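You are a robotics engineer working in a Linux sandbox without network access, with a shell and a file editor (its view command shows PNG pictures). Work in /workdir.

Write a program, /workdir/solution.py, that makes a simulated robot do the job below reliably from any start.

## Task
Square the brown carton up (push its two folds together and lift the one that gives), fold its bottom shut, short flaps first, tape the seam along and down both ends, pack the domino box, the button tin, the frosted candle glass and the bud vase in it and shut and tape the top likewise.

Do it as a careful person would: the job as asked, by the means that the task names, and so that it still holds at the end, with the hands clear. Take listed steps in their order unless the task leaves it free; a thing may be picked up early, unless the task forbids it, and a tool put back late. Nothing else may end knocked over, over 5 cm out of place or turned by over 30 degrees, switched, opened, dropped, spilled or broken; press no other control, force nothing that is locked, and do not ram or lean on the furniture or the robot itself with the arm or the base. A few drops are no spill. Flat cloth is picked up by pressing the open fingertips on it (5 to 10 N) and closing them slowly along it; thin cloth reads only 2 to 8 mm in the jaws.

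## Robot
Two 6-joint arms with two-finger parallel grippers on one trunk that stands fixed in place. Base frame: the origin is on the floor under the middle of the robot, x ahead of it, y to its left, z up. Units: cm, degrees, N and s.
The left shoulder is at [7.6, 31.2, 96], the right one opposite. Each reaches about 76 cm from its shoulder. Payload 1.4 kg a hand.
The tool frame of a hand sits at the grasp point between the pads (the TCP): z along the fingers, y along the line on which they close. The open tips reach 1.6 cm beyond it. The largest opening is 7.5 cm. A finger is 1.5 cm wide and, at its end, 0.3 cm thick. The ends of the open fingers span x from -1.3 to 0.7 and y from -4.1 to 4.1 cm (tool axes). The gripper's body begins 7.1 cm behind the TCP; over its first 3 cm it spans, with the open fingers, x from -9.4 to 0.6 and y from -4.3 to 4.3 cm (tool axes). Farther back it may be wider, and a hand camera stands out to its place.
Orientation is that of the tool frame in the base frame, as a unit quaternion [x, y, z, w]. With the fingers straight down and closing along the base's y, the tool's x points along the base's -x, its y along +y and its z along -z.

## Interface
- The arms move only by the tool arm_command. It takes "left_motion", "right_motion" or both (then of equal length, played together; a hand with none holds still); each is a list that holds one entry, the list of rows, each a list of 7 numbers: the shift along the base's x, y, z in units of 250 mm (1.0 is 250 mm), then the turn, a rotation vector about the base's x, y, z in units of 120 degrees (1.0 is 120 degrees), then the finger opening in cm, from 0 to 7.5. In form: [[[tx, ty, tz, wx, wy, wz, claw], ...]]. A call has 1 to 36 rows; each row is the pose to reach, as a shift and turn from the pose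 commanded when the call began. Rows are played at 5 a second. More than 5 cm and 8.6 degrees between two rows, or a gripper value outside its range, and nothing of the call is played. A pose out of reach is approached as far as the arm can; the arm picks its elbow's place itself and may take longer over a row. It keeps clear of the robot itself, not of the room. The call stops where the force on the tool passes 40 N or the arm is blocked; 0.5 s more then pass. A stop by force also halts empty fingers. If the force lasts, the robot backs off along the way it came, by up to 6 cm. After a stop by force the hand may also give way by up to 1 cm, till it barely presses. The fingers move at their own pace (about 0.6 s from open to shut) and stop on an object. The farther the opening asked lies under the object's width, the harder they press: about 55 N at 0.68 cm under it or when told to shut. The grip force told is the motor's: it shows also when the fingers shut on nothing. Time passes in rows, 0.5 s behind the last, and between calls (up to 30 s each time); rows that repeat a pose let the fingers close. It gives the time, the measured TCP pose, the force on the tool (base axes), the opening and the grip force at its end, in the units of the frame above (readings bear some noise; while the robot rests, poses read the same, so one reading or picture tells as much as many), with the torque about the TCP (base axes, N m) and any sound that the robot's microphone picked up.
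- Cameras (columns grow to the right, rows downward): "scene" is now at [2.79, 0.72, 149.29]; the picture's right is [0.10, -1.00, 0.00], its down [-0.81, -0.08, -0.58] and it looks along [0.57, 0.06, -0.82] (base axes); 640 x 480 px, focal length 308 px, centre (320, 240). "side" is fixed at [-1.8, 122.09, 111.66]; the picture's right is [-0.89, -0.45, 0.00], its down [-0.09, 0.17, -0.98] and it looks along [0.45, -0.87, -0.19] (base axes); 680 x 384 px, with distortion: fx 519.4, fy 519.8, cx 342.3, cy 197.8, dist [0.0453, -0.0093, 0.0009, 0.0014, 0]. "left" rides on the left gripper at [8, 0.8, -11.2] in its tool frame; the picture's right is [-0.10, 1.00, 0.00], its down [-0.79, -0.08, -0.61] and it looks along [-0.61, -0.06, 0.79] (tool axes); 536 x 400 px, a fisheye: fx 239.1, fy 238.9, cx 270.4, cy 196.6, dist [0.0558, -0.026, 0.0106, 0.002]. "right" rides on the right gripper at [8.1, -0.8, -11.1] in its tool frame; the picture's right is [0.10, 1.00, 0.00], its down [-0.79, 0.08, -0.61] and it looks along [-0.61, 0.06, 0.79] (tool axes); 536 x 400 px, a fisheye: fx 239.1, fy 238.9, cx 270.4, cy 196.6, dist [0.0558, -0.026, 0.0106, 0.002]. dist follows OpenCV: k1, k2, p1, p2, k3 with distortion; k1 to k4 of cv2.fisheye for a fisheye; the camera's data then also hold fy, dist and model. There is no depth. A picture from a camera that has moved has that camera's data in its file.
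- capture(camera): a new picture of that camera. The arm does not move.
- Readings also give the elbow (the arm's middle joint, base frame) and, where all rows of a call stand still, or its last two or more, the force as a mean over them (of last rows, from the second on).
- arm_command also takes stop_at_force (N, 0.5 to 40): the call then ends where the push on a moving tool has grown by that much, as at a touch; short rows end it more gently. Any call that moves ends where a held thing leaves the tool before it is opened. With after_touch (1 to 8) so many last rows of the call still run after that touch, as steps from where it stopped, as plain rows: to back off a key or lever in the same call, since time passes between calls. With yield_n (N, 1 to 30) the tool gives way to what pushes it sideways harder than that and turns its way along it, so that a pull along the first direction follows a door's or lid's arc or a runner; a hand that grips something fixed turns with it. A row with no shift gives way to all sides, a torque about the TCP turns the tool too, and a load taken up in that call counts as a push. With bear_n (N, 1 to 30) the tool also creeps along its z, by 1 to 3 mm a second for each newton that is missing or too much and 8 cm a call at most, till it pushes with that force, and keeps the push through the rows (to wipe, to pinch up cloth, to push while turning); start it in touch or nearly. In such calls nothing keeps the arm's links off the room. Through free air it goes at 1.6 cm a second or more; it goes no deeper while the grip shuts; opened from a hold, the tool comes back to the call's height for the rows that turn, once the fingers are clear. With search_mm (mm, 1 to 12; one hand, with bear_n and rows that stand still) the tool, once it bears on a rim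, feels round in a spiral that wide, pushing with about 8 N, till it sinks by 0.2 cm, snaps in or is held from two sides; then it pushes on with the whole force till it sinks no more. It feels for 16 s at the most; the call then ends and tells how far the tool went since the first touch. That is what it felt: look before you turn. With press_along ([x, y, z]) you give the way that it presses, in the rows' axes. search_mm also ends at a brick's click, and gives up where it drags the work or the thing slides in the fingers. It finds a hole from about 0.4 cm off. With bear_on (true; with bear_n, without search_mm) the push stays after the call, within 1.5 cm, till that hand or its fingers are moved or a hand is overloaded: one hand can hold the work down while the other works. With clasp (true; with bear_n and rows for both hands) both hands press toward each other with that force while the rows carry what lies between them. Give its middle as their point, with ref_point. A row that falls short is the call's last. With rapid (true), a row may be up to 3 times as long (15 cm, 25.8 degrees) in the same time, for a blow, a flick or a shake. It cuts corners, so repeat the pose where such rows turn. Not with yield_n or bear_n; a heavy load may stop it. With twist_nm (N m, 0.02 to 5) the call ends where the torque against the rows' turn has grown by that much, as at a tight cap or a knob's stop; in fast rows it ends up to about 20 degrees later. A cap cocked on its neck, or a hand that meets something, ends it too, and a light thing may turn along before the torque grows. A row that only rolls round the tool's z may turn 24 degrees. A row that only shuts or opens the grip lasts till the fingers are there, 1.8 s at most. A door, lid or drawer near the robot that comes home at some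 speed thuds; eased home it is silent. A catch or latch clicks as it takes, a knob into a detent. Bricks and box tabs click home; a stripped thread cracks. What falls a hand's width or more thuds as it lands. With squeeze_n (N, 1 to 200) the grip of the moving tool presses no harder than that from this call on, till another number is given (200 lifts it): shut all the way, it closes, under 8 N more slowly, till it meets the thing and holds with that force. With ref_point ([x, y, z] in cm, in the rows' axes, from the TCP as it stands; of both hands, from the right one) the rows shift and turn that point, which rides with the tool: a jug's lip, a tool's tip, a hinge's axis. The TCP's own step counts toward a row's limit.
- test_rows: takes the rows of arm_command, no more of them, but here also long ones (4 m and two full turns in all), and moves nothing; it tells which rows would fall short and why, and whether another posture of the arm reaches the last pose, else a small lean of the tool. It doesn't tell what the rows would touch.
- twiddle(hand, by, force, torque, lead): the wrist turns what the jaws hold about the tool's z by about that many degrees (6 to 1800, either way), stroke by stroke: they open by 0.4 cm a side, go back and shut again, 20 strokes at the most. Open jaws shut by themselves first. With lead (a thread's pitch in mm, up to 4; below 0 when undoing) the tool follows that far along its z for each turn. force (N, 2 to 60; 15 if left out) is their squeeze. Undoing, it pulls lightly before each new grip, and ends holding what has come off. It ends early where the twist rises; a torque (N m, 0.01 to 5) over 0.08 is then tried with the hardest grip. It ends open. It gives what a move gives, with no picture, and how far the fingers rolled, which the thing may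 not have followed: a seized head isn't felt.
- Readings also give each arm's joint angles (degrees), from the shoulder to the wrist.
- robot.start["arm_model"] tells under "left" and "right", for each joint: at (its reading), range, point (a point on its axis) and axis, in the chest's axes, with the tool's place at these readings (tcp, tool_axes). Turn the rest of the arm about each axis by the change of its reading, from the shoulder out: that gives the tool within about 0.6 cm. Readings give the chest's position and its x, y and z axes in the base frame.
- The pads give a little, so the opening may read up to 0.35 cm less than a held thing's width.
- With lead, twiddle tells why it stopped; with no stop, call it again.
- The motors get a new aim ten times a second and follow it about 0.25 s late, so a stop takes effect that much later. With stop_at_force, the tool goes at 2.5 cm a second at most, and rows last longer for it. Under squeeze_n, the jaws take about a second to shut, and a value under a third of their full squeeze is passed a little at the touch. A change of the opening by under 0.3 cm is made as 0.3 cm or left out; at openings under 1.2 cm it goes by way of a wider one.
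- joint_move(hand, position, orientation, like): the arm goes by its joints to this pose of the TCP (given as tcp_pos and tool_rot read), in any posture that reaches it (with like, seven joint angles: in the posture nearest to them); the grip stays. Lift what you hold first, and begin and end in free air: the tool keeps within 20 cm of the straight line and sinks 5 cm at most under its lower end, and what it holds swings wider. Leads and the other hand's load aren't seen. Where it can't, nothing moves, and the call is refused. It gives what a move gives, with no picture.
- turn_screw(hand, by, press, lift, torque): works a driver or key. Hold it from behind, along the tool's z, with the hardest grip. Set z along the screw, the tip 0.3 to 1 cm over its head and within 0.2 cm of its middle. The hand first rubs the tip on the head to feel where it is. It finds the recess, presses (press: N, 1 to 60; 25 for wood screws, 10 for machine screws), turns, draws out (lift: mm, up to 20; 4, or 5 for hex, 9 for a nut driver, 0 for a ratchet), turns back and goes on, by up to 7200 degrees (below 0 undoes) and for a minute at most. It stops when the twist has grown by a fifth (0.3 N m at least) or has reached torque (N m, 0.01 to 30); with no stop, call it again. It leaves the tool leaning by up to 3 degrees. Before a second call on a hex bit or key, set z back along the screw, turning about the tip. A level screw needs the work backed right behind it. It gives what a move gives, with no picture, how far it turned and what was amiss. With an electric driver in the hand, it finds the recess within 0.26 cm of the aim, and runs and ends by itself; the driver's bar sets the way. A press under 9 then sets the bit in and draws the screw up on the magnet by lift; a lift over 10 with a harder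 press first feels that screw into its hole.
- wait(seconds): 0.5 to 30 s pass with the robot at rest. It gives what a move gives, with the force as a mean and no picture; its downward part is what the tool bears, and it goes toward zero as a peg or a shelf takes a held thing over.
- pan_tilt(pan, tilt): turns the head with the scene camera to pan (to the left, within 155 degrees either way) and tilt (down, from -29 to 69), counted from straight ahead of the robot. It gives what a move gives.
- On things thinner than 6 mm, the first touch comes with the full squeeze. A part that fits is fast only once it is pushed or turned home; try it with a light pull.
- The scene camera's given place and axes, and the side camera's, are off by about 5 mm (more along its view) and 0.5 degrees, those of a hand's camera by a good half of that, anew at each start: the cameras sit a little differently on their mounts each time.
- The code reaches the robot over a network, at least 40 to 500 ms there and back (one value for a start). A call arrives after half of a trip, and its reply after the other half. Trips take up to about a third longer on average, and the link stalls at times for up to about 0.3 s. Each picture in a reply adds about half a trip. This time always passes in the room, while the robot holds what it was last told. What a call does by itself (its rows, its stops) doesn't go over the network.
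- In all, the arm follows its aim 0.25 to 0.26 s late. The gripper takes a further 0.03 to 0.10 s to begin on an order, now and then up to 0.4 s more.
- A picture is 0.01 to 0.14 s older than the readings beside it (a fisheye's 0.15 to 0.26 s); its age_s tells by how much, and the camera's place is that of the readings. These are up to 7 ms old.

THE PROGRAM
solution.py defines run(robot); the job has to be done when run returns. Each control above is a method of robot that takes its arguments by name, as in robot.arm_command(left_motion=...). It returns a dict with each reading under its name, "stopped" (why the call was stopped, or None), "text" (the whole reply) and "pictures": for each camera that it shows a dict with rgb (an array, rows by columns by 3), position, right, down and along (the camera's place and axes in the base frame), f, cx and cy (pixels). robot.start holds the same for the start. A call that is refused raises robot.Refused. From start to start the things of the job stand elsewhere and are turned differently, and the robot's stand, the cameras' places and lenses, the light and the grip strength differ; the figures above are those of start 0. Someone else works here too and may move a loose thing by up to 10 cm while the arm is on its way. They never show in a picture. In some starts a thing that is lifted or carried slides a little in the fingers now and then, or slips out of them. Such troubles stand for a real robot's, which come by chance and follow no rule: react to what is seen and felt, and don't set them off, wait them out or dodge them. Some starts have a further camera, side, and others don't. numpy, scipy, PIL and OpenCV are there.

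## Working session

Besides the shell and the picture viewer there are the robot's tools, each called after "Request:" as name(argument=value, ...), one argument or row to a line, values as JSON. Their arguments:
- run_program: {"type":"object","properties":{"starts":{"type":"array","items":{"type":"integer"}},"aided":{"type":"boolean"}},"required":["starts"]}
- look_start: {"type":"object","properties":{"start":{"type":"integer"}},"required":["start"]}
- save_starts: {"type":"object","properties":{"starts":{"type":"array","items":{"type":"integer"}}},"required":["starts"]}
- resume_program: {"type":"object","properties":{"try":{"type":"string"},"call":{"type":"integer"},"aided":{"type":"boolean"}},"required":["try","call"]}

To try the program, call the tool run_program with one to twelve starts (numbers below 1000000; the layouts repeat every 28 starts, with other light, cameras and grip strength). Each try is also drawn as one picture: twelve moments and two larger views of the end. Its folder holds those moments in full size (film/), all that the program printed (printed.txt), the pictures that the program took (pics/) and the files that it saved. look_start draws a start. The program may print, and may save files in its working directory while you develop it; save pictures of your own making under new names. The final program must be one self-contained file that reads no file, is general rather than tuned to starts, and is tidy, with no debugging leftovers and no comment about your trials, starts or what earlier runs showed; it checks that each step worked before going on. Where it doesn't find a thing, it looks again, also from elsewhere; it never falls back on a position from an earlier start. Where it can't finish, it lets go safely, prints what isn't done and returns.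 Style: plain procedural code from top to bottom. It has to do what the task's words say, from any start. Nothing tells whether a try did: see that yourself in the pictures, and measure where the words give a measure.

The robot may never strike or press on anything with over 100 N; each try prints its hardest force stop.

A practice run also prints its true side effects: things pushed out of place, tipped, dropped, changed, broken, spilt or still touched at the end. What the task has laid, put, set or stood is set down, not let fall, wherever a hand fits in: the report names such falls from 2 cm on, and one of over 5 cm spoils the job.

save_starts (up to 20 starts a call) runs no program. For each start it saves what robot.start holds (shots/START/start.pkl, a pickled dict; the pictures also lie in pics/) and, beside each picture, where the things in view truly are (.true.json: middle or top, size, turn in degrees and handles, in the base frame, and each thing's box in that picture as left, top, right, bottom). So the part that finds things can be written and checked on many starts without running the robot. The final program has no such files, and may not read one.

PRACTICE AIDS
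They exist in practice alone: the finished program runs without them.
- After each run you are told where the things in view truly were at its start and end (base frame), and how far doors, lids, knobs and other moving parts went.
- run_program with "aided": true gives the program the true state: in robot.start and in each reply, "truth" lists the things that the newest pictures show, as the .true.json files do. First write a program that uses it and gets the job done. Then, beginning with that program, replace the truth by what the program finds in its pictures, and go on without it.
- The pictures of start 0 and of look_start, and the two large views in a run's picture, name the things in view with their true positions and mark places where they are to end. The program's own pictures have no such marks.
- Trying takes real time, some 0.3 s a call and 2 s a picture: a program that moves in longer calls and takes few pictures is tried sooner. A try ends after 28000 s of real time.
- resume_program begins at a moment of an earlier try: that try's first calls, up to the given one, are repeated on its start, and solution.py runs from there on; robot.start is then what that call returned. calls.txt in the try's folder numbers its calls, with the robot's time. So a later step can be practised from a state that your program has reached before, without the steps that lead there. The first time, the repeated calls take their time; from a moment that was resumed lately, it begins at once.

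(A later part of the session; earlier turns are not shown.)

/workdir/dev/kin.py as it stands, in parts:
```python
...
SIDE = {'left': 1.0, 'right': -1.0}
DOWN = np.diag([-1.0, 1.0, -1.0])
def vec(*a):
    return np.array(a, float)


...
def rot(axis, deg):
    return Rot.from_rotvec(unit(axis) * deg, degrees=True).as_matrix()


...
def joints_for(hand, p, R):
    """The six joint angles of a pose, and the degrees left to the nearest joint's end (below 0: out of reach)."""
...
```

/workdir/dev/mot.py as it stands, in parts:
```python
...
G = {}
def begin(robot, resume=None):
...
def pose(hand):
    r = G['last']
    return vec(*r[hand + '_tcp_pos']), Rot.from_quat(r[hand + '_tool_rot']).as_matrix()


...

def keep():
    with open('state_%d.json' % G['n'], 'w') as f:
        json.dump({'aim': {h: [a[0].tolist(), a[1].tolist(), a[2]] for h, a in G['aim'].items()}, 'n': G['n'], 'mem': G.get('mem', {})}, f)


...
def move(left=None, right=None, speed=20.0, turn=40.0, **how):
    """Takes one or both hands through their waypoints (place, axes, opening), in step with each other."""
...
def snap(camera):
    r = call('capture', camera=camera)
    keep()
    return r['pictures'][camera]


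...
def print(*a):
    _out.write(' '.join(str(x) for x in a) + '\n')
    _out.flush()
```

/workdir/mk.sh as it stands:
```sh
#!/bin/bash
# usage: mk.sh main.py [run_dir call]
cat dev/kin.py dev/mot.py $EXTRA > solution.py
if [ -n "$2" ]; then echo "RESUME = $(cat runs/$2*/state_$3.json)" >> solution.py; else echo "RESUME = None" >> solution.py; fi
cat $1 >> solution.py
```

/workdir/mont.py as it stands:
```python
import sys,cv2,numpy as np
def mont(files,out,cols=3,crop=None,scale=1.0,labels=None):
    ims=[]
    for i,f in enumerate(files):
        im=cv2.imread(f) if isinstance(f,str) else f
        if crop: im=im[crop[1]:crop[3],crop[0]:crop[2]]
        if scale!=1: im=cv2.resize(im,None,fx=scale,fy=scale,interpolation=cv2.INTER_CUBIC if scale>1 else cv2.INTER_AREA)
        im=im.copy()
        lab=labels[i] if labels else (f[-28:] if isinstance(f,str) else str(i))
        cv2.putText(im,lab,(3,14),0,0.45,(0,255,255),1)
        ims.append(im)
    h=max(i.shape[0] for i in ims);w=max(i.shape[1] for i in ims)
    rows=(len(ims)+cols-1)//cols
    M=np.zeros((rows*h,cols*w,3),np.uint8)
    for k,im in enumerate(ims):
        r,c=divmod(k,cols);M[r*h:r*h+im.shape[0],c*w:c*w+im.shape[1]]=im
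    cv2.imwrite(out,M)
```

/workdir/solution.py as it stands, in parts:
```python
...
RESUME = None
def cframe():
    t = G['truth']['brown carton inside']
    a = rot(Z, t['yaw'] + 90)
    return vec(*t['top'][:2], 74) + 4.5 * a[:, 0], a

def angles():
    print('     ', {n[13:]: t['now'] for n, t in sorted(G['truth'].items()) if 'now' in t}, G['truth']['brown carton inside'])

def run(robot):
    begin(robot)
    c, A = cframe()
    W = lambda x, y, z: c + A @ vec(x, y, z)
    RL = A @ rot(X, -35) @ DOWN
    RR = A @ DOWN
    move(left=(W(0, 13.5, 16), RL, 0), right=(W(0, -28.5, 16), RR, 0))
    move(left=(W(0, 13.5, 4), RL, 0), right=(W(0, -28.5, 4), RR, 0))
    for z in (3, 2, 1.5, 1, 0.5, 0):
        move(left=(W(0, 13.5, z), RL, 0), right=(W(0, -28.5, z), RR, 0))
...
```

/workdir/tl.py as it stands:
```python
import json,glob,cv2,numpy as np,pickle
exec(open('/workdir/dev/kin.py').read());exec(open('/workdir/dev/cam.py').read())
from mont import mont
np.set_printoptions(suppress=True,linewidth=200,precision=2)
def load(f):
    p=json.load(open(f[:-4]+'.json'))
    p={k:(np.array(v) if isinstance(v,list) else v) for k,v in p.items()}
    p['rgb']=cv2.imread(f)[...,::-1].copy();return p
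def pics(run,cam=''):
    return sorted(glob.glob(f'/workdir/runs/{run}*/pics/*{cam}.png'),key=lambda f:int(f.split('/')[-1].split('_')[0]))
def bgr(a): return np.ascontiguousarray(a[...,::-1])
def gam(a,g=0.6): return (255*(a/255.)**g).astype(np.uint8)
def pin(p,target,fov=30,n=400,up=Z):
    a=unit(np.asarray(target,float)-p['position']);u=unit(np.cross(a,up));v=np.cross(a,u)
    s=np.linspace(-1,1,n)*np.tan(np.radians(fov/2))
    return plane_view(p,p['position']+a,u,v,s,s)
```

```bash
cd /workdir; cat > last.sh <<'E'
ls -d /workdir/runs/* | sort | tail -1
E
R=$(sh last.sh); grep '^#' $R/log.txt | cut -c1-230; grep -v '^#' $R/log.txt | uniq | sed 's/ flap//g; s/bottom/b/g;s/ wall/W/g;s/ top/t/g;s/[\x27 ]//g' | cut -c1-260
```

```text
#1  t=2.8 | L p[46.3 14.7 89.8] e[-0.5  0.6 -0.2] r[ 2. -1. -1.] F[-6.  1. -1.] g0.00/38 | R p[ 43.5 -27.6  90.4] e[-0.4  0.2  0.5] r[ 0. -0. -1.] F[-6. -1. -1.] g0.00/38  
#2  t=4.0 | L p[46.6 14.4 78.5] e[-0.3  0.3  0.5] r[ 1.  0. -0.] F[ 0. -0.  1.] g0.00/38 | R p[ 43.7 -27.6  78.7] e[-0.2  0.2  0.7] r[ 0.  1. -0.] F[-0.  1.  0.] g0.00/38  
#3  t=4.8 | L p[47.3 14.3 77.8] e[0.5 0.2 0.8] r[ 0. -1. -0.] F[0. 0. 2.] g0.00/38 | R p[ 44.6 -27.6  78. ] e[0.7 0.3 1. ] r[ 0. -1. -0.] F[ 0. -0.  2.] g0.00/38  
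#4  t=5.7 | L p[47.3 14.3 76.8] e[0.5 0.3 0.8] r[ 1. -1. -0.] F[-1.  1.  2.] g0.00/38 | R p[ 44.4 -27.6  77. ] e[0.5 0.3 1. ] r[ 0. -1. -0.] F[-0.  0.  2.] g0.00/38  
#5  t=6.5 | L p[47.5 14.2 76.5] e[0.6 0.1 1. ] r[ 0. -2. -0.] F[-0.  1.  2.] g0.00/37 | R p[ 44.6 -27.6  76.5] e[0.7 0.3 1. ] r[ 0. -1. -0.] F[-0.  1.  2.] g0.00/37  
#6  t=7.3 | L p[47.4 14.2 76. ] e[0.6 0.1 1. ] r[ 0. -2. -0.] F[0. 1. 1.] g0.00/38 | R p[ 44.6 -27.6  76. ] e[0.7 0.3 1. ] r[ 0. -1. -0.] F[-0. -1.  1.] g0.00/38  
#7  t=8.1 | L p[47.5 14.2 75.6] e[0.7 0.1 1.1] r[ 0. -2. -0.] F[0. 1. 4.] g0.00/37 | R p[ 44.6 -27.6  75.6] e[0.7 0.3 1.1] r[ 0. -1. -0.] F[0. 1. 2.] g0.00/38  
#8  t=8.9 | L p[47.5 14.2 75.6] e[0.6 0.1 1.6] r[ 0. -2. -0.] F[1. 1. 4.] g0.00/38 | R p[ 44.7 -27.6  75.4] e[0.8 0.3 1.4] r[ 0. -2. -0.] F[2. 0. 5.] g0.00/38  
#9  t=9.7 | L p[47.5 14.1 75.6] e[0.6 0.1 0.8] r[ 0. -2. -0.] F[3. 1. 2.] g0.00/38 | R p[ 44.7 -27.6  75.5] e[0.8 0.3 0.7] r[ 0. -2. -0.] F[2. 0. 4.] g0.00/37  
#11  t=10.8 | L p[47.5 14.  75.6] e[0.7 0.9 0.8] r[ 0. -1.  0.] F[2. 3. 3.] g0.00/37 | R p[ 44.7 -27.3  75.5] e[ 0.7 -0.4  0.7] r[-0. -2.  0.] F[ 2. -2.  5.] g0.00/37  
#12  t=11.8 | L p[47.4 13.2 75.6] e[0.7 0.6 0.8] r[ 0. -1.  0.] F[0. 1. 1.] g0.00/38 | R p[ 44.6 -27.2  75.5] e[ 0.6 -0.8  0.7] r[-1. -2.  0.] F[-1. -3.  4.] g0.00/38  
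#13  t=12.6 | L p[47.4 12.7 75.6] e[0.7 0.6 0.8] r[ 0. -1.  0.] F[2. 1. 1.] g0.00/38 | R p[ 44.6 -27.1  75.5] e[ 0.6 -1.3  0.7] r[-2. -2.  0.] F[-1. -3.  5.] g0.00/38  
#14  t=13.4 | L p[47.1 11.9 75.6] e[0.5 0.3 0.9] r[ 0. -1. -0.] F[-2.  1.  2.] g0.00/38 | R p[ 44.6 -26.5  75.5] e[ 0.5 -1.1  0.7] r[-2. -2.  0.] F[-3. -1.  1.] g0.00/38  
#15  t=14.2 | L p[47.1 11.9 75.6] e[0.5 0.8 0.8] r[ 0. -1.  0.] F[-2.  3.  3.] g0.00/38 | R p[ 44.5 -25.9  75.5] e[ 0.4 -1.1  0.7] r[-2. -1.  0.] F[-3. -3.  2.] g0.00/37  
#17  t=15.4 | R p[ 43.7 -25.9  75.9] e[-0.5 -1.1 -0.8] r[-2.  1.  0.] F[-2. -3. -1.] g0.00/38  
#18  t=16.4 | R p[ 43.2 -25.8  77. ] e[-1.  -1.3 -1.6] r[-2.  2.  0.] F[-0. -3. -3.] g0.00/37  
#20  t=17.7 | R p[ 43.5 -25.5  79.2] e[-0.7 -1.8 -1.3] r[-3.  2.  0.] F[ 0. -5. -2.] g0.00/37  
#21  t=18.7 | R p[ 43.7 -25.1  81.3] e[-0.6 -2.6 -1.3] r[-4.  2. -0.] F[ 0. -5. -2.] g0.00/38  
#22  t=19.7 | R p[ 43.6 -24.6  83.4] e[-0.7 -3.6 -1. ] r[-6.  3. -0.] F[-0. -6. -1.] g0.00/38  
#24  t=20.9 | R p[ 43.8 -23.9  85.4] e[-0.7 -4.8 -0.5] r[-9.  3. -0.] F[ -0. -10.   1.] g0.00/37  
#25  t=22.0 | R p[ 43.9 -23.1  87.3] e[-0.8 -6.1  0.2] r[-11.   2.  -0.] F[ -2. -13.   2.] g0.00/37  
#26  t=23.0 | R p[ 44.6 -21.8  89.8] e[-0.3 -7.2  2. ] r[-12.   1.  -0.] F[ -6. -16.   5.] g0.00/37  
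#28  t=24.2 | R p[ 44.6 -21.1  90.9] e[-0.4 -8.9  2.7] r[-15.   1.  -0.] F[ -6. -19.   6.] g0.00/37  
#29  t=25.2 | R p[ 44.6 -20.3  91.6] e[ -0.5 -10.7   3.4] r[-19.   1.   0.] F[ -6. -23.   9.] g0.00/37  
#32  t=28.1 | R p[ 43.7 -22.1  89.6] e[-0.8 -2.8 -0.5] r[-7.  3. -1.] F[ 7. -3.  2.] g0.00/38  
{backb:0.0,backt:0.0,backW:178.0,frontb:0.0,frontt:0.0,leftb:0.0,leftt:0.0,leftW:2.0,rightb:-0.0}{name:browncartoninside,top:[41.4,0.9,81.8],size:[20.8,13.8],yaw:-94.0}
{backb:0.0,backt:0.0,backW:178.0,frontb:0.0,frontt:0.0,leftb:0.0,leftt:0.0,leftW:2.0,rightb:-0.0}{name:browncartoninside,top:[41.4,0.4,81.8],size:[20.8,13.8],yaw:-95.0}
{backb:0.0,backt:0.0,backW:178.0,frontb:0.0,frontt:0.0,leftb:0.0,leftt:0.0,leftW:2.0,rightb:-0.0}{name:browncartoninside,top:[41.4,0.4,81.9],size:[20.8,13.8],yaw:-95.0}
{backb:0.0,backt:0.0,backW:178.0,frontb:0.0,frontt:0.0,leftb:0.0,leftt:0.0,leftW:2.0,rightb:-0.0}{name:browncartoninside,top:[41.1,0.6,81.9],size:[20.8,13.8],yaw:-96.0}
{backb:0.0,backt:0.0,backW:178.0,frontb:0.0,frontt:0.0,leftb:0.0,leftt:0.0,leftW:2.0,rightb:-0.0}{name:browncartoninside,top:[40.9,0.9,82.2],size:[20.8,13.8],yaw:-97.0}
{backb:0.0,backt:0.0,backW:178.0,frontb:0.0,frontt:0.0,leftb:0.0,leftt:0.0,leftW:2.0,rightb:-0.0}{name:browncartoninside,top:[41.1,1.4,82.8],size:[20.8,13.8],yaw:-96.0}
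{backb:0.0,backt:0.0,backW:178.0,frontb:0.0,frontt:0.0,leftb:0.0,leftt:0.0,leftW:2.0,rightb:-0.0}{name:browncartoninside,top:[41.2,1.8,83.4],size:[20.8,13.8],yaw:-96.0}
{backb:0.0,backt:0.0,backW:178.0,frontb:0.0,frontt:0.0,leftb:0.0,leftt:0.0,leftW:2.0,rightb:-0.0}{name:browncartoninside,top:[41.2,2.4,83.9],size:[20.8,13.8],yaw:-96.0}
{backb:0.0,backt:0.0,backW:178.0,frontb:0.0,frontt:0.0,leftb:0.0,leftt:0.0,leftW:2.0,rightb:-0.0}{name:browncartoninside,top:[41.3,2.9,84.4],size:[20.8,13.8],yaw:-96.0}
{backb:0.0,backt:0.0,backW:178.0,frontb:0.0,frontt:0.0,leftb:0.0,leftt:0.0,leftW:2.0,rightb:-0.0}{name:browncartoninside,top:[41.3,3.6,84.9],size:[20.8,13.8],yaw:-96.0}
{backb:0.0,backt:0.0,backW:178.0,frontb:0.0,frontt:0.0,leftb:0.0,leftt:0.0,leftW:2.0,rightb:-0.0}{name:browncartoninside,top:[41.5,4.4,85.5],size:[20.8,13.8],yaw:-95.0}
{backb:0.0,backt:0.0,backW:178.0,frontb:-0.0,frontt:0.0,leftb:0.0,leftt:0.0,leftW:2.0,rightb:-0.0}{name:browncartoninside,top:[41.4,4.8,85.7],size:[20.8,13.8],yaw:-94.0}
{backb:0.0,backt:0.0,backW:178.0,frontb:-0.0,frontt:0.0,leftb:0.0,leftt:0.0,leftW:2.0,rightb:-0.0}{name:browncartoninside,top:[41.3,5.2,85.9],size:[20.8,13.8],yaw:-94.0}
{backb:0.0,backt:0.0,backW:178.0,frontb:-0.0,frontt:0.0,leftb:0.0,leftt:0.0,leftW:2.0,rightb:-0.0}{name:browncartoninside,top:[41.3,5.3,85.9],size:[20.8,13.8],yaw:-94.0}
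{backb:0.0,backt:0.0,backW:178.0,frontb:-0.0,frontt:0.0,leftb:0.0,leftt:0.0,leftW:2.0,rightb:-0.0}{name:browncartoninside,top:[41.0,4.7,85.4],size:[20.8,13.8],yaw:-95.0}
```

```bash
cd /workdir; python3 - <<'E'
s=open('dev/mot.py').read()
s=s.replace("""def keep():
""","""def keep():
    with open('rec.pkl', 'ab') as f:
        pickle.dump({'n': G['n'], 'aim': G['aim'], 'r': {k: v for k, v in G['last'].items() if k != 'pictures'}, 'truth': G['truth']}, f)
""")
s+='''

def cframe():
    t = G['truth']['brown carton inside']
    a = rot(Z, t['yaw'] + 90)
    return vec(*t['top'][:2], 74) + 4.5 * a[:, 0], a


def angles():
    T = {t['name']: t for t in G['last'].get('truth') or []}
    f = lambda n: '%.0f' % T['brown carton ' + n]['now'] if 'brown carton ' + n in T else '-'
    w = [('%.1f' % (T[n]['now'] if 'back' not in n else 180 - T[n]['now'])) for n in T if 'wall' in n][:1]
    c = T.get('brown carton')
    i = T.get('brown carton inside')
    print('      wall', *w, 'bot FBLR', *[f(s + ' bottom flap') for s in ('front', 'back', 'left', 'right')], 'top', *[f(s + ' top flap') for s in ('front', 'back', 'left', 'right')],
          'C', *([c['centre'], c['yaw'], c['tilt']] if c else []), 'I', *([i['top'], i['yaw']] if i else []))
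'''
open('dev/mot.py','w').write(s)
E
cat >> tl.py <<'E'
def rec(run):
    f=open(glob.glob(f'/workdir/runs/{run}*/rec.pkl')[0],'rb');o=[]
    while 1:
        try:o.append(pickle.load(f))
        except EOFError: return o
E
cat > dev/e2.py <<'E'
def run(robot):
    begin(robot)
    c, A = cframe()
    W = lambda x, y, z: c + A @ vec(x, y, z)
    RL = A @ rot(X, -20) @ DOWN
    RR = A @ rot(X, 20) @ DOWN
    move(left=(W(0, 13.5, 16), RL, 0), right=(W(0, -28.5, 16), RR, 0))
    move(left=(W(0, 13.5, 4), RL, 0), right=(W(0, -28.5, 4), RR, 0))
    move(left=(W(0, 13.5, 0.3), RL, 0), right=(W(0, -28.5, 0.3), RR, 0))
    snap('scene'); angles()
    for k in (2, 3, 4, 5, 6, 7, 8, 9, 10, 11, 12, 13, 14, 15, 16):
        b = 1.8 * (k - 2)
        r = move(left=(W(0, 13.5-k, 0.3 - 0.1 * k), A @ rot(X, -20 - b) @ DOWN, 0), right=(W(0, -28.5+k, 0.3 - 0.1 * k), A @ rot(X, 20 + b) @ DOWN, 0))
        angles()
        if r['stopped']: break
    snap('scene'); angles()
    snap('side'); snap('left'); snap('right')
E
./mk.sh dev/e2.py
```

```text
(no output)
```

Request:
run_program(
  starts=[2],
  aided=true,
)

```text
start 2: the program ran to its end; ended at 16 s after 20 calls; force stops 1, the hardest at 43 N; side effects: sold carton is still touched; sold carton right is still touched; picture: runs/007_start2/film.png
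truly, at the start (base frame, cm): brown carton middle [45.9, 0.6, 74.2], turned -94.0 degrees; domino box middle [76.9, 38.0, 75.7], turned -177.0 degrees; brown carton inside top [41.4, 0.9, 81.8], turned -94.0 degrees; button tin middle [66.2, 24.9, 75.7], turned 152.0 degrees; frosted candle glass middle [71.4, -9.8, 77.2], turned 155.0 degrees; bud vase middle [73.3, -26.9, 77.6], turned -66.0 degrees; brown carton back bottom flap middle [35.9, -13.7, 75.1], turned to 0.0 degrees (shut 90.0, open 0.0); brown carton right bottom flap middle [36.0, -17.3, 74.4], turned to -0.0 degrees (shut 90.0, open 0.0); brown carton back wall middle [44.7, -14.4, 75.1], turned to 178.0 degrees (shut 90.0, open 0.0); short shaker middle [42.5, 40.0, 76.7], turned -101.0 degrees; brown carton front bottom flap middle [37.0, 1.2, 74.2], turned to 0.0 degrees (shut 90.0, open 0.0); brown carton left bottom flap middle [37.6, 4.7, 74.8], turned to 0.0 degrees (shut 90.0, open 0.0); brown carton back top flap middle [53.6, -15.0, 75.1], turned to 0.0 degrees (shut 90.0, open 0.0); brown carton left wall middle [46.1, 4.1, 74.8], turned to 2.0 degrees (shut 90.0, open 0.0); tall shaker middle [46.5, 26.0, 78.7], turned -81.0 degrees; brown carton front top flap middle [54.7, -0.1, 74.2], turned to 0.0 degrees (shut 90.0, open 0.0)
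truly, at the end (base frame, cm): brown carton middle [46.1, 1.0, 74.2], turned -95.0 degrees; domino box middle [76.9, 38.0, 75.7], turned -177.0 degrees; brown carton inside top [41.6, 1.3, 81.9], turned -95.0 degrees; button tin middle [66.2, 24.9, 75.7], turned 152.0 degrees; frosted candle glass middle [71.4, -9.8, 77.2], turned 155.0 degrees; bud vase middle [73.3, -26.9, 77.6], turned -66.0 degrees; brown carton left wall middle [46.3, 4.5, 74.8], turned to 2.0 degrees (shut 90.0, open 0.0); brown carton right wall middle [44.6, -17.5, 74.4], turned to 2.0 degrees (shut 90.0, open 0.0); brown carton left top flap middle [54.8, 3.8, 74.8], turned to 0.0 degrees (shut 90.0, open 0.0); brown carton back wall middle [44.9, -14.0, 75.1], turned to 178.0 degrees (shut 90.0, open 0.0); brown carton left bottom flap middle [37.9, 5.1, 74.8], turned to 0.0 degrees (shut 90.0, open 0.0); brown carton right bottom flap middle [36.1, -16.8, 74.4], turned to -0.0 degrees (shut 90.0, open 0.0); tall shaker middle [46.5, 26.0, 78.7], turned -81.0 degrees; brown carton back top flap middle [53.7, -14.7, 75.1], turned to 0.0 degrees (shut 90.0, open 0.0); brown carton front bottom flap middle [37.2, 1.7, 74.2], turned to 0.0 degrees (shut 90.0, open 0.0); brown carton back bottom flap middle [36.0, -13.3, 75.1], turned to 0.0 degrees (shut 90.0, open 0.0)
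truly, parts that move: brown carton back bottom flap turns from 90 (shut) to 0 (open) degrees: 0 at the start, 0 to 0 on the way, 0 at the end; brown carton right bottom flap turns from 90 (shut) to 0 (open) degrees: -0 at the start, -0 to -0 on the way, -0 at the end; brown carton back wall turns from 90 (shut) to 0 (open) degrees: 178 at the start, 178 to 178 on the way, 178 at the end; brown carton front bottom flap turns from 90 (shut) to 0 (open) degrees: 0 at the start, 0 to 0 on the way, 0 at the end; brown carton left bottom flap turns from 90 (shut) to 0 (open) degrees: 0 at the start, 0 to 0 on the way, 0 at the end; brown carton back top flap turns from 90 (shut) to 0 (open) degrees: 0 at the start, 0 to 0 on the way, 0 at the end; brown carton left wall turns from 90 (shut) to 0 (open) degrees: 2 at the start, 2 to 2 on the way, 2 at the end; brown carton front top flap turns from 90 (shut) to 0 (open) degrees: 0 at the start, 0 to 0 on the way, 0 at the end
```

```bash
cd /workdir; R=$(sh last.sh); cut -c1-200 $R/log.txt
```

```text
#1  t=2.8 | L p[46.9 14.5 90. ] e[ 0.1  0.4 -0. ] r[ 1. -2. -1.] F[-6.  1. -2.] g0.00/38 | R p[ 43.8 -28.   90.2] e[-0.1 -0.2  0.2] r[-2. -0. -1.] F[-6.  0. -1.] g0.00/38  
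#2  t=4.0 | L p[46.4 14.4 78.5] e[-0.4  0.4  0.5] r[ 1.  1. -1.] F[ 0. -1.  1.] g0.00/38 | R p[ 43.7 -28.   78.6] e[-0.2 -0.1  0.6] r[-1.  1. -0.] F[-0.  1.  0.] g0.00/38  
#3  t=4.8 | L p[47.3 14.2 75.6] e[0.4 0.1 1.3] r[ 0. -1. -0.] F[1. 1. 5.] g0.00/38 | R p[ 44.3 -27.9  75.4] e[ 0.4 -0.1  1.1] r[-1. -0. -0.] F[ 1. -1.  4.] g0.00/38  
      wall 2.0 bot FBLR 0 0 0 -0 top 0 0 0 - C [45.9, 0.6, 74.2] -94.0 0 I [41.4, 0.9, 81.8] -94.0
#5  t=5.8 | L p[47.2 13.9 75.6] e[0.5 1.9 1.5] r[ 1. -1.  0.] F[-6.  7.  7.] g0.00/38 | R p[ 44.3 -27.6  75.4] e[ 0.3 -1.7  1.3] r[-1.  0. -1.] F[ 0. -7.  9.] g0.00/38  
      wall 2.0 bot FBLR 0 0 0 -0 top 0 0 0 - C [45.9, 0.6, 74.2] -94.0 0 I [41.4, 0.9, 81.8] -94.0
#6  t=6.6 | L p[47.2 13.8 75.6] e[0.6 2.8 1.6] r[ 3. -1.  1.] F[-5.  9.  8.] g0.00/37 | R p[ 44.4 -27.5  75.4] e[ 0.2 -2.6  1.3] r[-3.  0. -1.] F[ 1. -8.  9.] g0.00/37  
      wall 2.0 bot FBLR 0 0 0 -0 top 0 0 0 - C [45.9, 0.6, 74.2] -94.0 0 I [41.4, 0.9, 81.8] -94.0
#7  t=7.5 | L p[47.2 13.5 75.6] e[0.6 3.5 1.7] r[ 5. -1.  1.] F[-2.  9.  8.] g0.00/38 | R p[ 44.4 -27.4  75.4] e[ 0.2 -3.5  1.4] r[-5.  1. -1.] F[  0. -11.  11.] g0.00/38  
      wall 2.0 bot FBLR 0 0 0 -0 top 0 0 0 - C [45.9, 0.6, 74.2] -94.0 0 I [41.4, 0.9, 81.8] -94.0
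#8  t=8.3 | L p[47.4 12.2 75.6] e[0.9 3.1 1.8] r[ 4. -1.  2.] F[-1. 11. 17.] g0.00/38 | R p[ 44.8 -26.3  75.3] e[ 0.5 -3.4  1.5] r[-6. -0. -1.] F[  0. -13.  18.] g0.00/38  
      wall 2.0 bot FBLR 0 0 0 -0 top 0 0 0 - C [45.9, 0.6, 74.2] -94.0 0 I [41.4, 0.9, 81.8] -94.0
#9  t=9.1 | L p[47.5 11.8 75.6] e[1.1 3.7 1.9] r[ 5. -1.  2.] F[ 0.  9. 11.] g0.00/38 | R p[ 44.9 -25.8  75.3] e[ 0.6 -3.9  1.6] r[-7. -1. -1.] F[ -1. -10.  11.] g0.00/38  
      wall 2.0 bot FBLR 0 0 0 -0 top 0 0 0 - C [45.9, 0.5, 74.2] -94.0 0 I [41.4, 0.9, 81.8] -94.0
#10  t=9.9 | L p[47.5 11.6 75.6] e[1.1 4.5 2. ] r[ 7. -1.  2.] F[-5. 12. 12.] g0.00/38 | R p[ 44.9 -25.6  75.3] e[ 0.5 -4.8  1.7] r[-8. -0. -1.] F[ -0. -15.  13.] g0.00/38  
      wall 2.0 bot FBLR 0 0 0 -0 top 0 0 0 - C [45.9, 0.5, 74.2] -94.0 0 I [41.4, 0.8, 81.9] -94.0
#11  t=10.7 | L p[47.5 11.5 75.6] e[1.2 5.4 2.1] r[ 8. -1.  2.] F[-3. 16. 13.] g0.00/38 | R p[ 45.  -25.6  75.3] e[ 0.5 -5.7  1.8] r[-10.  -0.  -1.] F[ -2. -17.  15.] g0.00/38  
      wall 2.0 bot FBLR 0 0 0 -0 top 0 0 0 - C [45.9, 0.5, 74.2] -94.0 0 I [41.4, 0.8, 81.9] -94.0
#12  t=12.0 | L p[47.5 11.4 75.6] e[1.3 6.4 2.2] r[10. -1.  2.] F[-3. 19. 15.] g0.00/37 | R p[ 45.  -25.4  75.3] e[ 0.5 -6.6  1.9] r[-12.  -0.  -2.] F[ -1. -20.  18.] g0.00/37  
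      wall 2.0 bot FBLR 0 0 0 -0 top 0 0 0 - C [45.9, 0.5, 74.2] -94.0 0 I [41.4, 0.8, 81.9] -94.0
#13  t=12.8 | L p[47.5 11.4 75.6] e[1.4 7.3 2.3] r[12. -1.  3.] F[-4. 21. 18.] g0.00/38 | R p[ 45.  -25.4  75.2] e[ 0.4 -7.5  2. ] r[-13.   0.  -2.] F[ -0. -24.  20.] g0.00/38  
      wall 2.0 bot FBLR 0 0 0 -0 top 0 0 0 - C [45.9, 0.5, 74.2] -94.0 0 I [41.4, 0.8, 81.9] -94.0
#14  t=13.6 | L p[47.5 11.3 75.6] e[1.4 8.2 2.4] r[14. -0.  3.] F[-7. 23. 20.] g0.00/38 | R p[ 45.  -25.3  75.2] e[ 0.3 -8.4  2. ] r[-15.   1.  -2.] F[ -4. -26.  22.] g0.00/38  
      wall 2.0 bot FBLR 0 0 0 -0 top 0 0 0 - C [45.9, 0.5, 74.2] -94.0 0 I [41.4, 0.8, 81.9] -94.0
#15  t=14.4 | L p[47.5 11.2 75.6] e[1.5 9.2 2.5] r[16.  0.  4.] F[-8. 26. 22.] g0.00/37 | R p[ 45.  -25.2  75.2] e[ 0.3 -9.3  2.1] r[-17.   1.  -3.] F[ -2. -30.  26.] g0.00/37  
      wall 2.0 bot FBLR 0 0 0 -0 top 0 0 0 - C [45.9, 0.5, 74.2] -94.0 0 I [41.4, 0.8, 81.8] -94.0
#16  t=15.6 | L p[47.8 12.4 75.7] e[0. 0. 0.] r[0. 0. 0.] F[2. 3. 2.] g0.00/37 | R p[ 45.2 -25.6  75.5] e[0. 0. 0.] r[0. 0. 0.] F[-1. -2.  0.] g0.00/0 stopped in row 1 (right hand): the force on the t
      wall 2.0 bot FBLR 0 0 0 -0 top 0 0 0 - C [46.1, 1.0, 74.2] -95.0 0 I [41.6, 1.3, 81.9] -95.0
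      wall 2.0 bot FBLR 0 0 0 -0 top 0 0 0 - C [46.1, 1.0, 74.2] -95.0 0 I [41.6, 1.3, 81.9] -95.0
```

```bash
cd /workdir; cat >> dev/kin.py <<'E'


def chain(hand, q):
    """The tool's place and axes at these joint angles, with each joint's axis and a point on it."""
    s = SIDE[hand]
    p, R = vec(6, 30 * s, 96), np.eye(3)
    links = [(vec(0, 0, 0), -s * Z, 0), (vec(2, 0, 0), Y, 0), (vec(0, 0, 26.4), Y, 90), (vec(24.5, 0, 6), Y, 90),
             (vec(0, 0, -7.4), s * X, 90), (vec(0, 0, 0), s * Z, 0)]
    points, axes = [], []
    for (shift, axis, zero), angle in zip(links, q):
        p = p + R @ shift
        points.append(p)
        axes.append(R @ axis)
        R = R @ rot(axis, angle - zero)
    return p + R @ vec(-4.4, 0, -16.63), R @ DOWN, np.array(points), np.array(axes)
E
python3 - <<'E'
from tl import *
R=rec('007')
for h in SIDE:
  D=[];T=[]
  for e in R[:-2]:
    r=e['r'];q=np.delete(r[h+'_joint angles'],2)
    qc=joints_for(h,*e['aim'][h][:2])[0]
    p,Rm,P,A=chain(h,q)
    F=vec(*r[h+'_force']);M=vec(*r[h+'_moment'])
    tau=-(np.cross(A,(p-P)/100)@F+A@M)
    D.append(np.radians(qc-q));T.append(tau)
    if h=='right': print((p-r[h+'_tcp_pos']).round(2),(qc-q).round(1),tau.round(2),M)
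  D=np.array(D);T=np.array(T)
  print([np.polyfit(D[:,j],T[:,j],1).round(2) for j in range(6)])
E
grep stopped runs/007*/log.txt | cut -c170-
```

```text
[array([72.56,  0.37]), array([54.57,  0.51]), array([48.92,  0.2 ]), array([13.4 , -0.27]), array([ 8.26, -0.09]), array([ 9.37, -0.05])]
[0.02 0.03 0.03] [-0.2  1.1 -0.8  0.6 -1.5 -1.2] [-0.12 -0.84 -1.95 -1.34 -0.17  0.  ] [-0.03 -0.01 -0.04]
[-0.03  0.01 -0.01] [-0.1  0.3  0.9 -2.1 -0.8 -0.4] [-0.18 -0.   -0.12 -0.14  0.05 -0.09] [-0.05  0.05 -0.05]
[-0.    0.03  0.01] [-0.2  1.1  1.1 -1.7 -0.6 -0.4] [ 0.51  1.46  0.83 -0.05  0.01 -0.02] [0.   0.05 0.  ]
[-0.    0.03  0.01] [-0.2  1.1  1.1 -1.7 -0.6 -0.4] [ 0.51  1.46  0.83 -0.05  0.01 -0.02] [0.   0.05 0.  ]
[0.01 0.   0.03] [ 1.9  1.3  1.5 -3.1 -1.3  1.4] [ 2.56  3.6   1.96 -0.05 -0.57  0.24] [ 0.   -0.11  0.06]
[0.03 0.   0.02] [ 2.4  1.6  1.7 -3.9 -3.4  1.5] [ 3.14  3.73  2.23  0.07 -0.79  0.21] [-0.02 -0.02  0.  ]
[0.02 0.01 0.03] [ 3.   2.   1.8 -4.7 -5.2  1.9] [ 4.29  4.24  2.24 -0.18 -1.18  0.3 ] [-0.03 -0.04 -0.02]
[-0.04 -0.02 -0.02] [ 2.7  2.4  1.5 -4.1 -5.5  1.6] [ 4.73  6.45  3.07 -0.73 -1.38  0.43] [-0.4   0.33  0.28]
[-0.02 -0.02 -0.  ] [ 3.   2.8  1.5 -4.5 -6.6  2.2] [ 3.9   4.    1.66 -0.6  -1.09  0.33] [-0.16  0.1   0.11]
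[ 0.   -0.02 -0.02] [ 3.7  3.2  1.6 -5.5 -8.1  3. ] [ 5.64  4.82  2.18 -0.57 -1.49  0.45] [-0.01  0.13  0.1 ]
[0.   0.01 0.01] [ 4.3  3.7  1.7 -6.6 -9.7  3.9] [ 6.4   5.22  2.05 -0.87 -1.83  0.6 ] [-0.11  0.13  0.19]
[0.02 0.01 0.05] [  5.    4.2   1.8  -7.8 -11.4   4.6] [ 7.55  6.4   2.76 -0.85 -2.    0.66] [-0.02  0.17  0.2 ]
[ 0.02 -0.02 -0.03] [  5.7   4.6   1.7  -9.  -13.1   5.1] [ 8.94  7.31  3.45 -0.68 -2.44  0.79] [-0.05  0.15  0.21]
[-0.04  0.04 -0.01] [  6.4   5.2   1.7 -10.4 -14.7   5.7] [ 9.61  7.32  2.47 -1.5  -2.65  0.93] [-0.04  0.09  0.25]
[-0.05  0.04 -0.02] [  7.1   5.8   1.7 -11.9 -16.4   6.4] [11.15  9.09  3.68 -1.38 -2.94  1.02] [-0.01  0.2   0.3 ]
[0.   0.03 0.02] [-0.1  0.  -0.   0.  -0.1 -0. ] [ 0.72 -0.04 -0.21 -0.18 -0.31  0.06] [-0.03  0.03 -0.01]
[0.   0.03 0.02] [-0.1  0.  -0.   0.  -0.1 -0. ] [ 0.72 -0.04 -0.21 -0.18 -0.31  0.06] [-0.03  0.03 -0.01]
[0.   0.03 0.02] [-0.1  0.  -0.   0.  -0.1 -0. ] [ 0.72 -0.04 -0.21 -0.18 -0.31  0.06] [-0.03  0.03 -0.01]
[array([82.11,  0.41]), array([89.58,  0.05]), array([101.14,  -0.49]), array([ 4.74, -0.17]), array([ 9.91, -0.12]), array([8.27, 0.06])]
right hand): the force on the tool passed its limit at 43 N (the readings are from after the stop); the commanded pose is now the measured one ['stops so far: 1, the hardest at 43 N', 'stopped in row 1 (right hand): the force on the tool passed its limit at 43 N (the readings are from after the stop); the commanded pose is now the measured one']
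```

```bash
cd /workdir; cat >> dev/kin.py <<'E'


STIFF = vec(80, 80, 80, 10, 10, 10)


def loaded(hand, p, R, push, at=(0, 0, 1.3), twist=(0, 0, 0)):
    """The pose to ask for so that the soft arm rests at p, R while it pushes with this force at a point of the tool."""
    q = joints_for(hand, p, R)[0]
    _, _, points, axes = chain(hand, q)
    torque = np.cross(axes, (p + R @ np.asarray(at, float) - points) / 100) @ np.asarray(push, float) + axes @ np.asarray(twist, float)
    return chain(hand, q + np.degrees(torque / STIFF))[:2]
E
cat >> dev/mot.py <<'E'


def felt(hand, at=(0, 0, 1.3)):
    """The force with which the hand pushes, from how far its joints stand off their aim."""
    p, R = pose(hand)
    q = joints_for(hand, p, R)[0]
    _, _, points, axes = chain(hand, q)
    torque = STIFF * np.radians(joints_for(hand, *G['aim'][hand][:2])[0] - q)
    J = np.cross(axes, (p + R @ np.asarray(at, float) - points) / 100)
    w = vec(1, 1, 1, 4, 6, 6)
    F = np.linalg.lstsq(J * w[:, None], torque * w, rcond=None)[0]
    G['resid'] = torque - J @ F
    return F
E
cat > dev/e2.py <<'E'
def run(robot):
    begin(robot)
    c, A = cframe()
    W = lambda x, y, z: c + A @ vec(x, y, z)
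    RL = A @ rot(X, -5) @ DOWN
    RR = A @ rot(X, 5) @ DOWN
    move(left=(W(0, 13.5, 16), RL, 0), right=(W(0, -28.5, 16), RR, 0))
    move(left=(W(0, 13.5, 4), RL, 0), right=(W(0, -28.5, 4), RR, 0))
    move(left=(W(0, 13.5, 0.3), RL, 0), right=(W(0, -28.5, 0.3), RR, 0))
    snap('scene'); angles()
    move(left=(W(0, 10, 1), RL, 0), right=(W(0, -25, 1), RR, 0), speed=4)
    pl, pr = pose('left')[0], pose('right')[0]
    for F in (4, 8, 12, 16, 20, 24, 28, 31, 34):
        r = move(left=(*loaded('left', pl, RL, A @ vec(0, -F, -1)), 0), right=(*loaded('right', pr, RR, A @ vec(0, F, 0)), 0))
        print(F, felt('left').round(1), G['resid'].round(2), felt('right').round(1), G['resid'].round(2))
        angles()
        if r['stopped']: break
        w = [t['now'] for t in r['truth'] if 'left wall' in t['name']]
        if w and w[0] > 10: break
    snap('scene'); angles()
    snap('left'); snap('right')
E
./mk.sh dev/e2.py
```

```text
(no output)
```

Request:
run_program(
  starts=[2],
  aided=true,
)

```text
start 2: the program ran to its end; ended at 15 s after 17 calls; force stops 1, the hardest at 40 N; side effects: sold carton back is still touched; sold carton left is still touched; picture: runs/008_start2/film.png
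truly, at the start (base frame, cm): brown carton middle [45.9, 0.6, 74.2], turned -94.0 degrees; domino box middle [76.9, 38.0, 75.7], turned -177.0 degrees; brown carton inside top [41.4, 0.9, 81.8], turned -94.0 degrees; button tin middle [66.2, 24.9, 75.7], turned 152.0 degrees; frosted candle glass middle [71.4, -9.8, 77.2], turned 155.0 degrees; bud vase middle [73.3, -26.9, 77.6], turned -66.0 degrees; brown carton back bottom flap middle [35.9, -13.7, 75.1], turned to 0.0 degrees (shut 90.0, open 0.0); brown carton right bottom flap middle [36.0, -17.3, 74.4], turned to -0.0 degrees (shut 90.0, open 0.0); brown carton back wall middle [44.7, -14.4, 75.1], turned to 178.0 degrees (shut 90.0, open 0.0); short shaker middle [42.5, 40.0, 76.7], turned -101.0 degrees; brown carton front bottom flap middle [37.0, 1.2, 74.2], turned to 0.0 degrees (shut 90.0, open 0.0); brown carton left bottom flap middle [37.6, 4.7, 74.8], turned to 0.0 degrees (shut 90.0, open 0.0); brown carton back top flap middle [53.6, -15.0, 75.1], turned to 0.0 degrees (shut 90.0, open 0.0); brown carton left wall middle [46.1, 4.1, 74.8], turned to 2.0 degrees (shut 90.0, open 0.0); tall shaker middle [46.5, 26.0, 78.7], turned -81.0 degrees; brown carton front top flap middle [54.7, -0.1, 74.2], turned to 0.0 degrees (shut 90.0, open 0.0)
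truly, at the end (base frame, cm): brown carton middle [45.7, -0.4, 74.4], turned -94.0 degrees; domino box middle [76.9, 38.0, 75.7], turned -177.0 degrees; brown carton inside top [41.2, -0.1, 82.0], turned -94.0 degrees; button tin middle [66.2, 24.9, 75.7], turned 152.0 degrees; frosted candle glass middle [71.4, -9.8, 77.2], turned 155.0 degrees; bud vase middle [73.3, -26.9, 77.6], turned -66.0 degrees; brown carton right wall middle [44.5, -18.9, 74.6], turned to 2.0 degrees (shut 90.0, open 0.0); brown carton left wall middle [46.0, 3.1, 75.0], turned to 2.0 degrees (shut 90.0, open 0.0); brown carton left top flap middle [54.4, 2.5, 75.0], turned to 0.0 degrees (shut 90.0, open 0.0); brown carton back wall middle [44.7, -15.3, 75.2], turned to 178.0 degrees (shut 90.0, open 0.0); brown carton right bottom flap middle [36.0, -18.3, 74.6], turned to -0.0 degrees (shut 90.0, open 0.0); brown carton left bottom flap middle [37.5, 3.7, 75.0], turned to 0.0 degrees (shut 90.0, open 0.0); brown carton back top flap middle [53.6, -15.9, 75.3], turned to 0.0 degrees (shut 90.0, open 0.0); brown carton front top flap middle [54.6, -1.0, 74.4], turned to 0.0 degrees (shut 90.0, open 0.0); brown carton back bottom flap middle [35.8, -14.7, 75.2], turned to 0.0 degrees (shut 90.0, open 0.0); brown carton front bottom flap middle [36.9, 0.2, 74.3], turned to 0.0 degrees (shut 90.0, open 0.0)
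truly, parts that move: brown carton back bottom flap turns from 90 (shut) to 0 (open) degrees: 0 at the start, 0 to 0 on the way, 0 at the end; brown carton right bottom flap turns from 90 (shut) to 0 (open) degrees: -0 at the start, -0 to -0 on the way, -0 at the end; brown carton back wall turns from 90 (shut) to 0 (open) degrees: 178 at the start, 178 to 178 on the way, 178 at the end; brown carton front bottom flap turns from 90 (shut) to 0 (open) degrees: 0 at the start, 0 to 0 on the way, 0 at the end; brown carton left bottom flap turns from 90 (shut) to 0 (open) degrees: 0 at the start, 0 to 0 on the way, 0 at the end; brown carton back top flap turns from 90 (shut) to 0 (open) degrees: 0 at the start, 0 to 0 on the way, 0 at the end; brown carton left wall turns from 90 (shut) to 0 (open) degrees: 2 at the start, 2 to 2 on the way, 2 at the end; brown carton front top flap turns from 90 (shut) to 0 (open) degrees: 0 at the start, 0 to 0 on the way, 0 at the end
```

```bash
cd /workdir; R=$(sh last.sh); tail -n +4 $R/log.txt| cut -c1-200 
```

```text
      wall 2.0 bot FBLR 0 0 0 -0 top 0 0 0 - C [45.9, 0.6, 74.2] -94.0 0 I [41.4, 0.9, 81.8] -94.0
#5  t=7.0 | L p[46.9 11.3 75.8] e[0.3 0.7 0.8] r[ 0. -1. -1.] F[-6.  4.  2.] g0.00/0 | R p[ 44.3 -27.3  75.5] e[ 0.1 -3.   0.5] r[-5. -0. -0.] F[ 0. -7.  5.] g0.00/38  ['stops so far: 1, the hardest a
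#6  t=7.9 | L p[46.7 10.9 75.8] e[-0.1  1.9 -0. ] r[ 4. -0.  0.] F[-6.  5.  0.] g0.00/0 | R p[ 44.4 -26.4  75.6] e[-0.1 -1.1 -0. ] r[-3.  0. -1.] F[-1. -1.  0.] g0.00/37  ['stops so far: 1, the hardes
4 [-0.6 -3.5 -0.7] [-0.48  1.27 -2.21  0.13 -0.03 -0.  ] [ 0.   2.7 -0.2] [-0.66  0.49 -0.68  0.03 -0.09 -0.21]
      wall 2.0 bot FBLR 0 0 0 -0 top 0 0 0 - C [45.6, -0.3, 74.2] -94.0 0 I [41.2, 0.0, 81.9] -94.0
#7  t=8.7 | L p[46.8 10.7 76. ] e[ 0.   3.9 -0.3] r[ 8. -0.  1.] F[-6.  9.  0.] g0.00/0 | R p[ 44.4 -26.3  75.6] e[-0.3 -2.9 -0.4] r[-7.  0. -1.] F[-4. -6.  1.] g0.00/38  ['stops so far: 1, the hardes
8 [-0.8 -7.3 -1.4] [-0.55  0.99 -1.66  0.09 -0.04 -0.01] [ 0.2  6.5 -0.2] [-0.62  0.49 -0.68  0.04 -0.08 -0.17]
      wall 2.0 bot FBLR 0 0 0 -0 top 0 0 0 - C [45.7, -0.3, 74.4] -94.0 0 I [41.3, -0.1, 82.0] -94.0
#8  t=9.5 | L p[46.8 10.5 76.1] e[ 0.2  6.  -0.9] r[12. -0.  1.] F[-4. 12.  2.] g0.00/0 | R p[ 44.4 -26.2  75.6] e[-0.3 -4.8 -0.8] r[-11.   0.  -1.] F[-4. -8.  0.] g0.00/38  ['stops so far: 1, the har
12 [ -1.1 -11.1  -1.4] [-0.62  0.94 -1.54  0.09 -0.04 -0.  ] [ 0.4 10.2 -0.1] [-0.61  0.42 -0.55  0.03 -0.07 -0.15]
      wall 2.0 bot FBLR 0 0 0 -0 top 0 0 0 - C [45.7, -0.3, 74.4] -94.0 0 I [41.3, 0.0, 82.0] -94.0
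#9  t=10.3 | L p[46.8 10.4 76.1] e[ 0.4  8.1 -1.6] r[16. -0.  2.] F[-1. 14.  1.] g0.00/0 | R p[ 44.4 -26.   75.7] e[-0.3 -6.5 -1.2] r[-15.   0.  -1.] F[ -4. -12.   0.] g0.00/37  ['stops so far: 1, the
16 [ -1.4 -14.9  -1.4] [-0.71  0.95 -1.54  0.08 -0.05 -0.01] [ 0.6 14.  -0.1] [-0.78  0.44 -0.55  0.03 -0.09 -0.17]
      wall 2.0 bot FBLR 0 0 0 -0 top 0 0 0 - C [45.7, -0.3, 74.4] -94.0 0 I [41.3, 0.0, 82.0] -94.0
#10  t=11.1 | L p[46.8 10.2 76.1] e[ 0.7 10.1 -2.4] r[20. -0.  3.] F[-2. 19.  0.] g0.00/0 | R p[ 44.4 -25.8  75.7] e[-0.3 -8.3 -1.8] r[-19.   0.  -2.] F[ -1. -15.   0.] g0.00/37  ['stops so far: 1, th
20 [ -1.8 -18.7  -1.4] [-0.82  0.98 -1.56  0.09 -0.06 -0.01] [ 0.8 17.7 -0.2] [-0.77  0.47 -0.59  0.03 -0.09 -0.17]
      wall 2.0 bot FBLR 0 0 0 -0 top 0 0 0 - C [45.7, -0.3, 74.4] -94.0 0 I [41.3, 0.0, 82.0] -94.0
#11  t=11.9 | L p[46.7 10.1 76.2] e[ 1.1 12.1 -3.2] r[24. -1.  4.] F[ 0. 20. -0.] g0.00/0 | R p[ 44.4 -25.7  75.7] e[ -0.1 -10.   -2.5] r[-22.  -0.  -2.] F[ -1. -20.   0.] g0.00/37  ['stops so far: 1,
24 [ -2.1 -22.4  -1.4] [-0.76  1.19 -1.96  0.11 -0.06 -0.03] [ 0.9 21.5 -0.1] [-0.84  0.6  -0.79  0.04 -0.09 -0.16]
      wall 2.0 bot FBLR 0 0 0 -0 top 0 0 0 - C [45.7, -0.3, 74.4] -94.0 0 I [41.3, 0.0, 82.0] -94.0
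#12  t=12.8 | L p[46.7 10.  76.2] e[ 1.7 14.  -4.3] r[29. -1.  5.] F[ 2. 24.  0.] g0.00/0 | R p[ 44.4 -25.5  75.7] e[  0.1 -11.6  -3.2] r[-26.  -1.  -3.] F[ -4. -24.   0.] g0.00/37  ['stops so far: 1,
28 [ -2.5 -26.3  -1.3] [-0.89  1.11 -1.74  0.09 -0.07 -0.02] [ 1.  25.2  0. ] [-0.97  0.59 -0.74  0.04 -0.1  -0.17]
      wall 2.0 bot FBLR 0 0 0 -0 top 0 0 0 - C [45.7, -0.3, 74.4] -94.0 0 I [41.3, 0.0, 82.0] -94.0
#13  t=13.6 | L p[46.7  9.8 76.2] e[ 2.2 15.3 -5.1] r[32. -2.  7.] F[-2. 29. -1.] g0.00/0 | R p[ 44.4 -25.5  75.7] e[  0.3 -12.8  -3.8] r[-29.  -1.  -3.] F[  0. -27.   0.] g0.00/38  ['stops so far: 1,
31 [ -2.7 -29.   -1.3] [-0.91  1.14 -1.8   0.1  -0.07 -0.03] [ 1.1 28.1  0. ] [-1.05  0.54 -0.63  0.03 -0.1  -0.16]
      wall 2.0 bot FBLR 0 0 0 -0 top 0 0 0 - C [45.7, -0.3, 74.4] -94.0 0 I [41.3, 0.0, 82.0] -94.0
#14  t=14.3 | L p[46.8 10.6 76.1] e[0. 0. 0.] r[0. 0. 0.] F[ 0.  2. -0.] g0.00/0 | R p[ 44.4 -26.4  75.6] e[0. 0. 0.] r[0. 0. 0.] F[ 0. -3.  0.] g0.00/38 stopped in row 1 (right hand): the arm was blo
34 [0. 0. 0.] [0. 0. 0. 0. 0. 0.] [0. 0. 0.] [0. 0. 0. 0. 0. 0.]
      wall 2.0 bot FBLR 0 0 0 -0 top 0 0 0 - C [45.7, -0.4, 74.4] -94.0 0 I [41.2, -0.1, 82.0] -94.0
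      wall 2.0 bot FBLR 0 0 0 -0 top 0 0 0 - C [45.7, -0.4, 74.4] -94.0 0 I [41.2, -0.1, 82.0] -94.0
```

```bash
cd /workdir; grep -m1 stopped runs/008*/log.txt | cut -c1-400; grep '#14' runs/008*/log.txt | cut -c160-400; python3 - <<'E'
from tl import *
l=load(pics('008','left')[-1]);r=load(pics('008','right')[-1]);s=load(pics('008','scene')[-1])
ims=[gam(bgr(pin(l,vec(46.5,10.5,74.5),40,500,up=X))),gam(bgr(pin(r,vec(44.4,-26.4,74.5),40,500,up=X))),gam(bgr(pin(l,vec(37,-3,74.5),60,500,up=X)))]
mont(ims,'v/a.png',cols=3)
E
```

```text
#3  t=5.2 | L p[47.2 13.9 75.7] e[0. 0. 0.] r[0. 0. 0.] F[ 1. -0.  0.] g0.00/0 | R p[ 44.3 -27.8  75.5] e[0. 0. 0.] r[0. 0. 0.] F[ 0. -1.  2.] g0.00/38 stopped in row 1 (left hand): the force on the tool passed its limit at 40 N (the readings are from after the stop); the commanded pose is now the measured one ['stops so far: 1, the hardest at 40 N', 'stopped in row 1 (left hand): the force on the
ed in row 1 (right hand): the arm was blocked (hand on something outside); the commanded pose is now the measured one ['stops so far: 2, the hardest at 40 N', 'stopped in row 1 (right hand): the arm was blocked (hand on something outside); t
```

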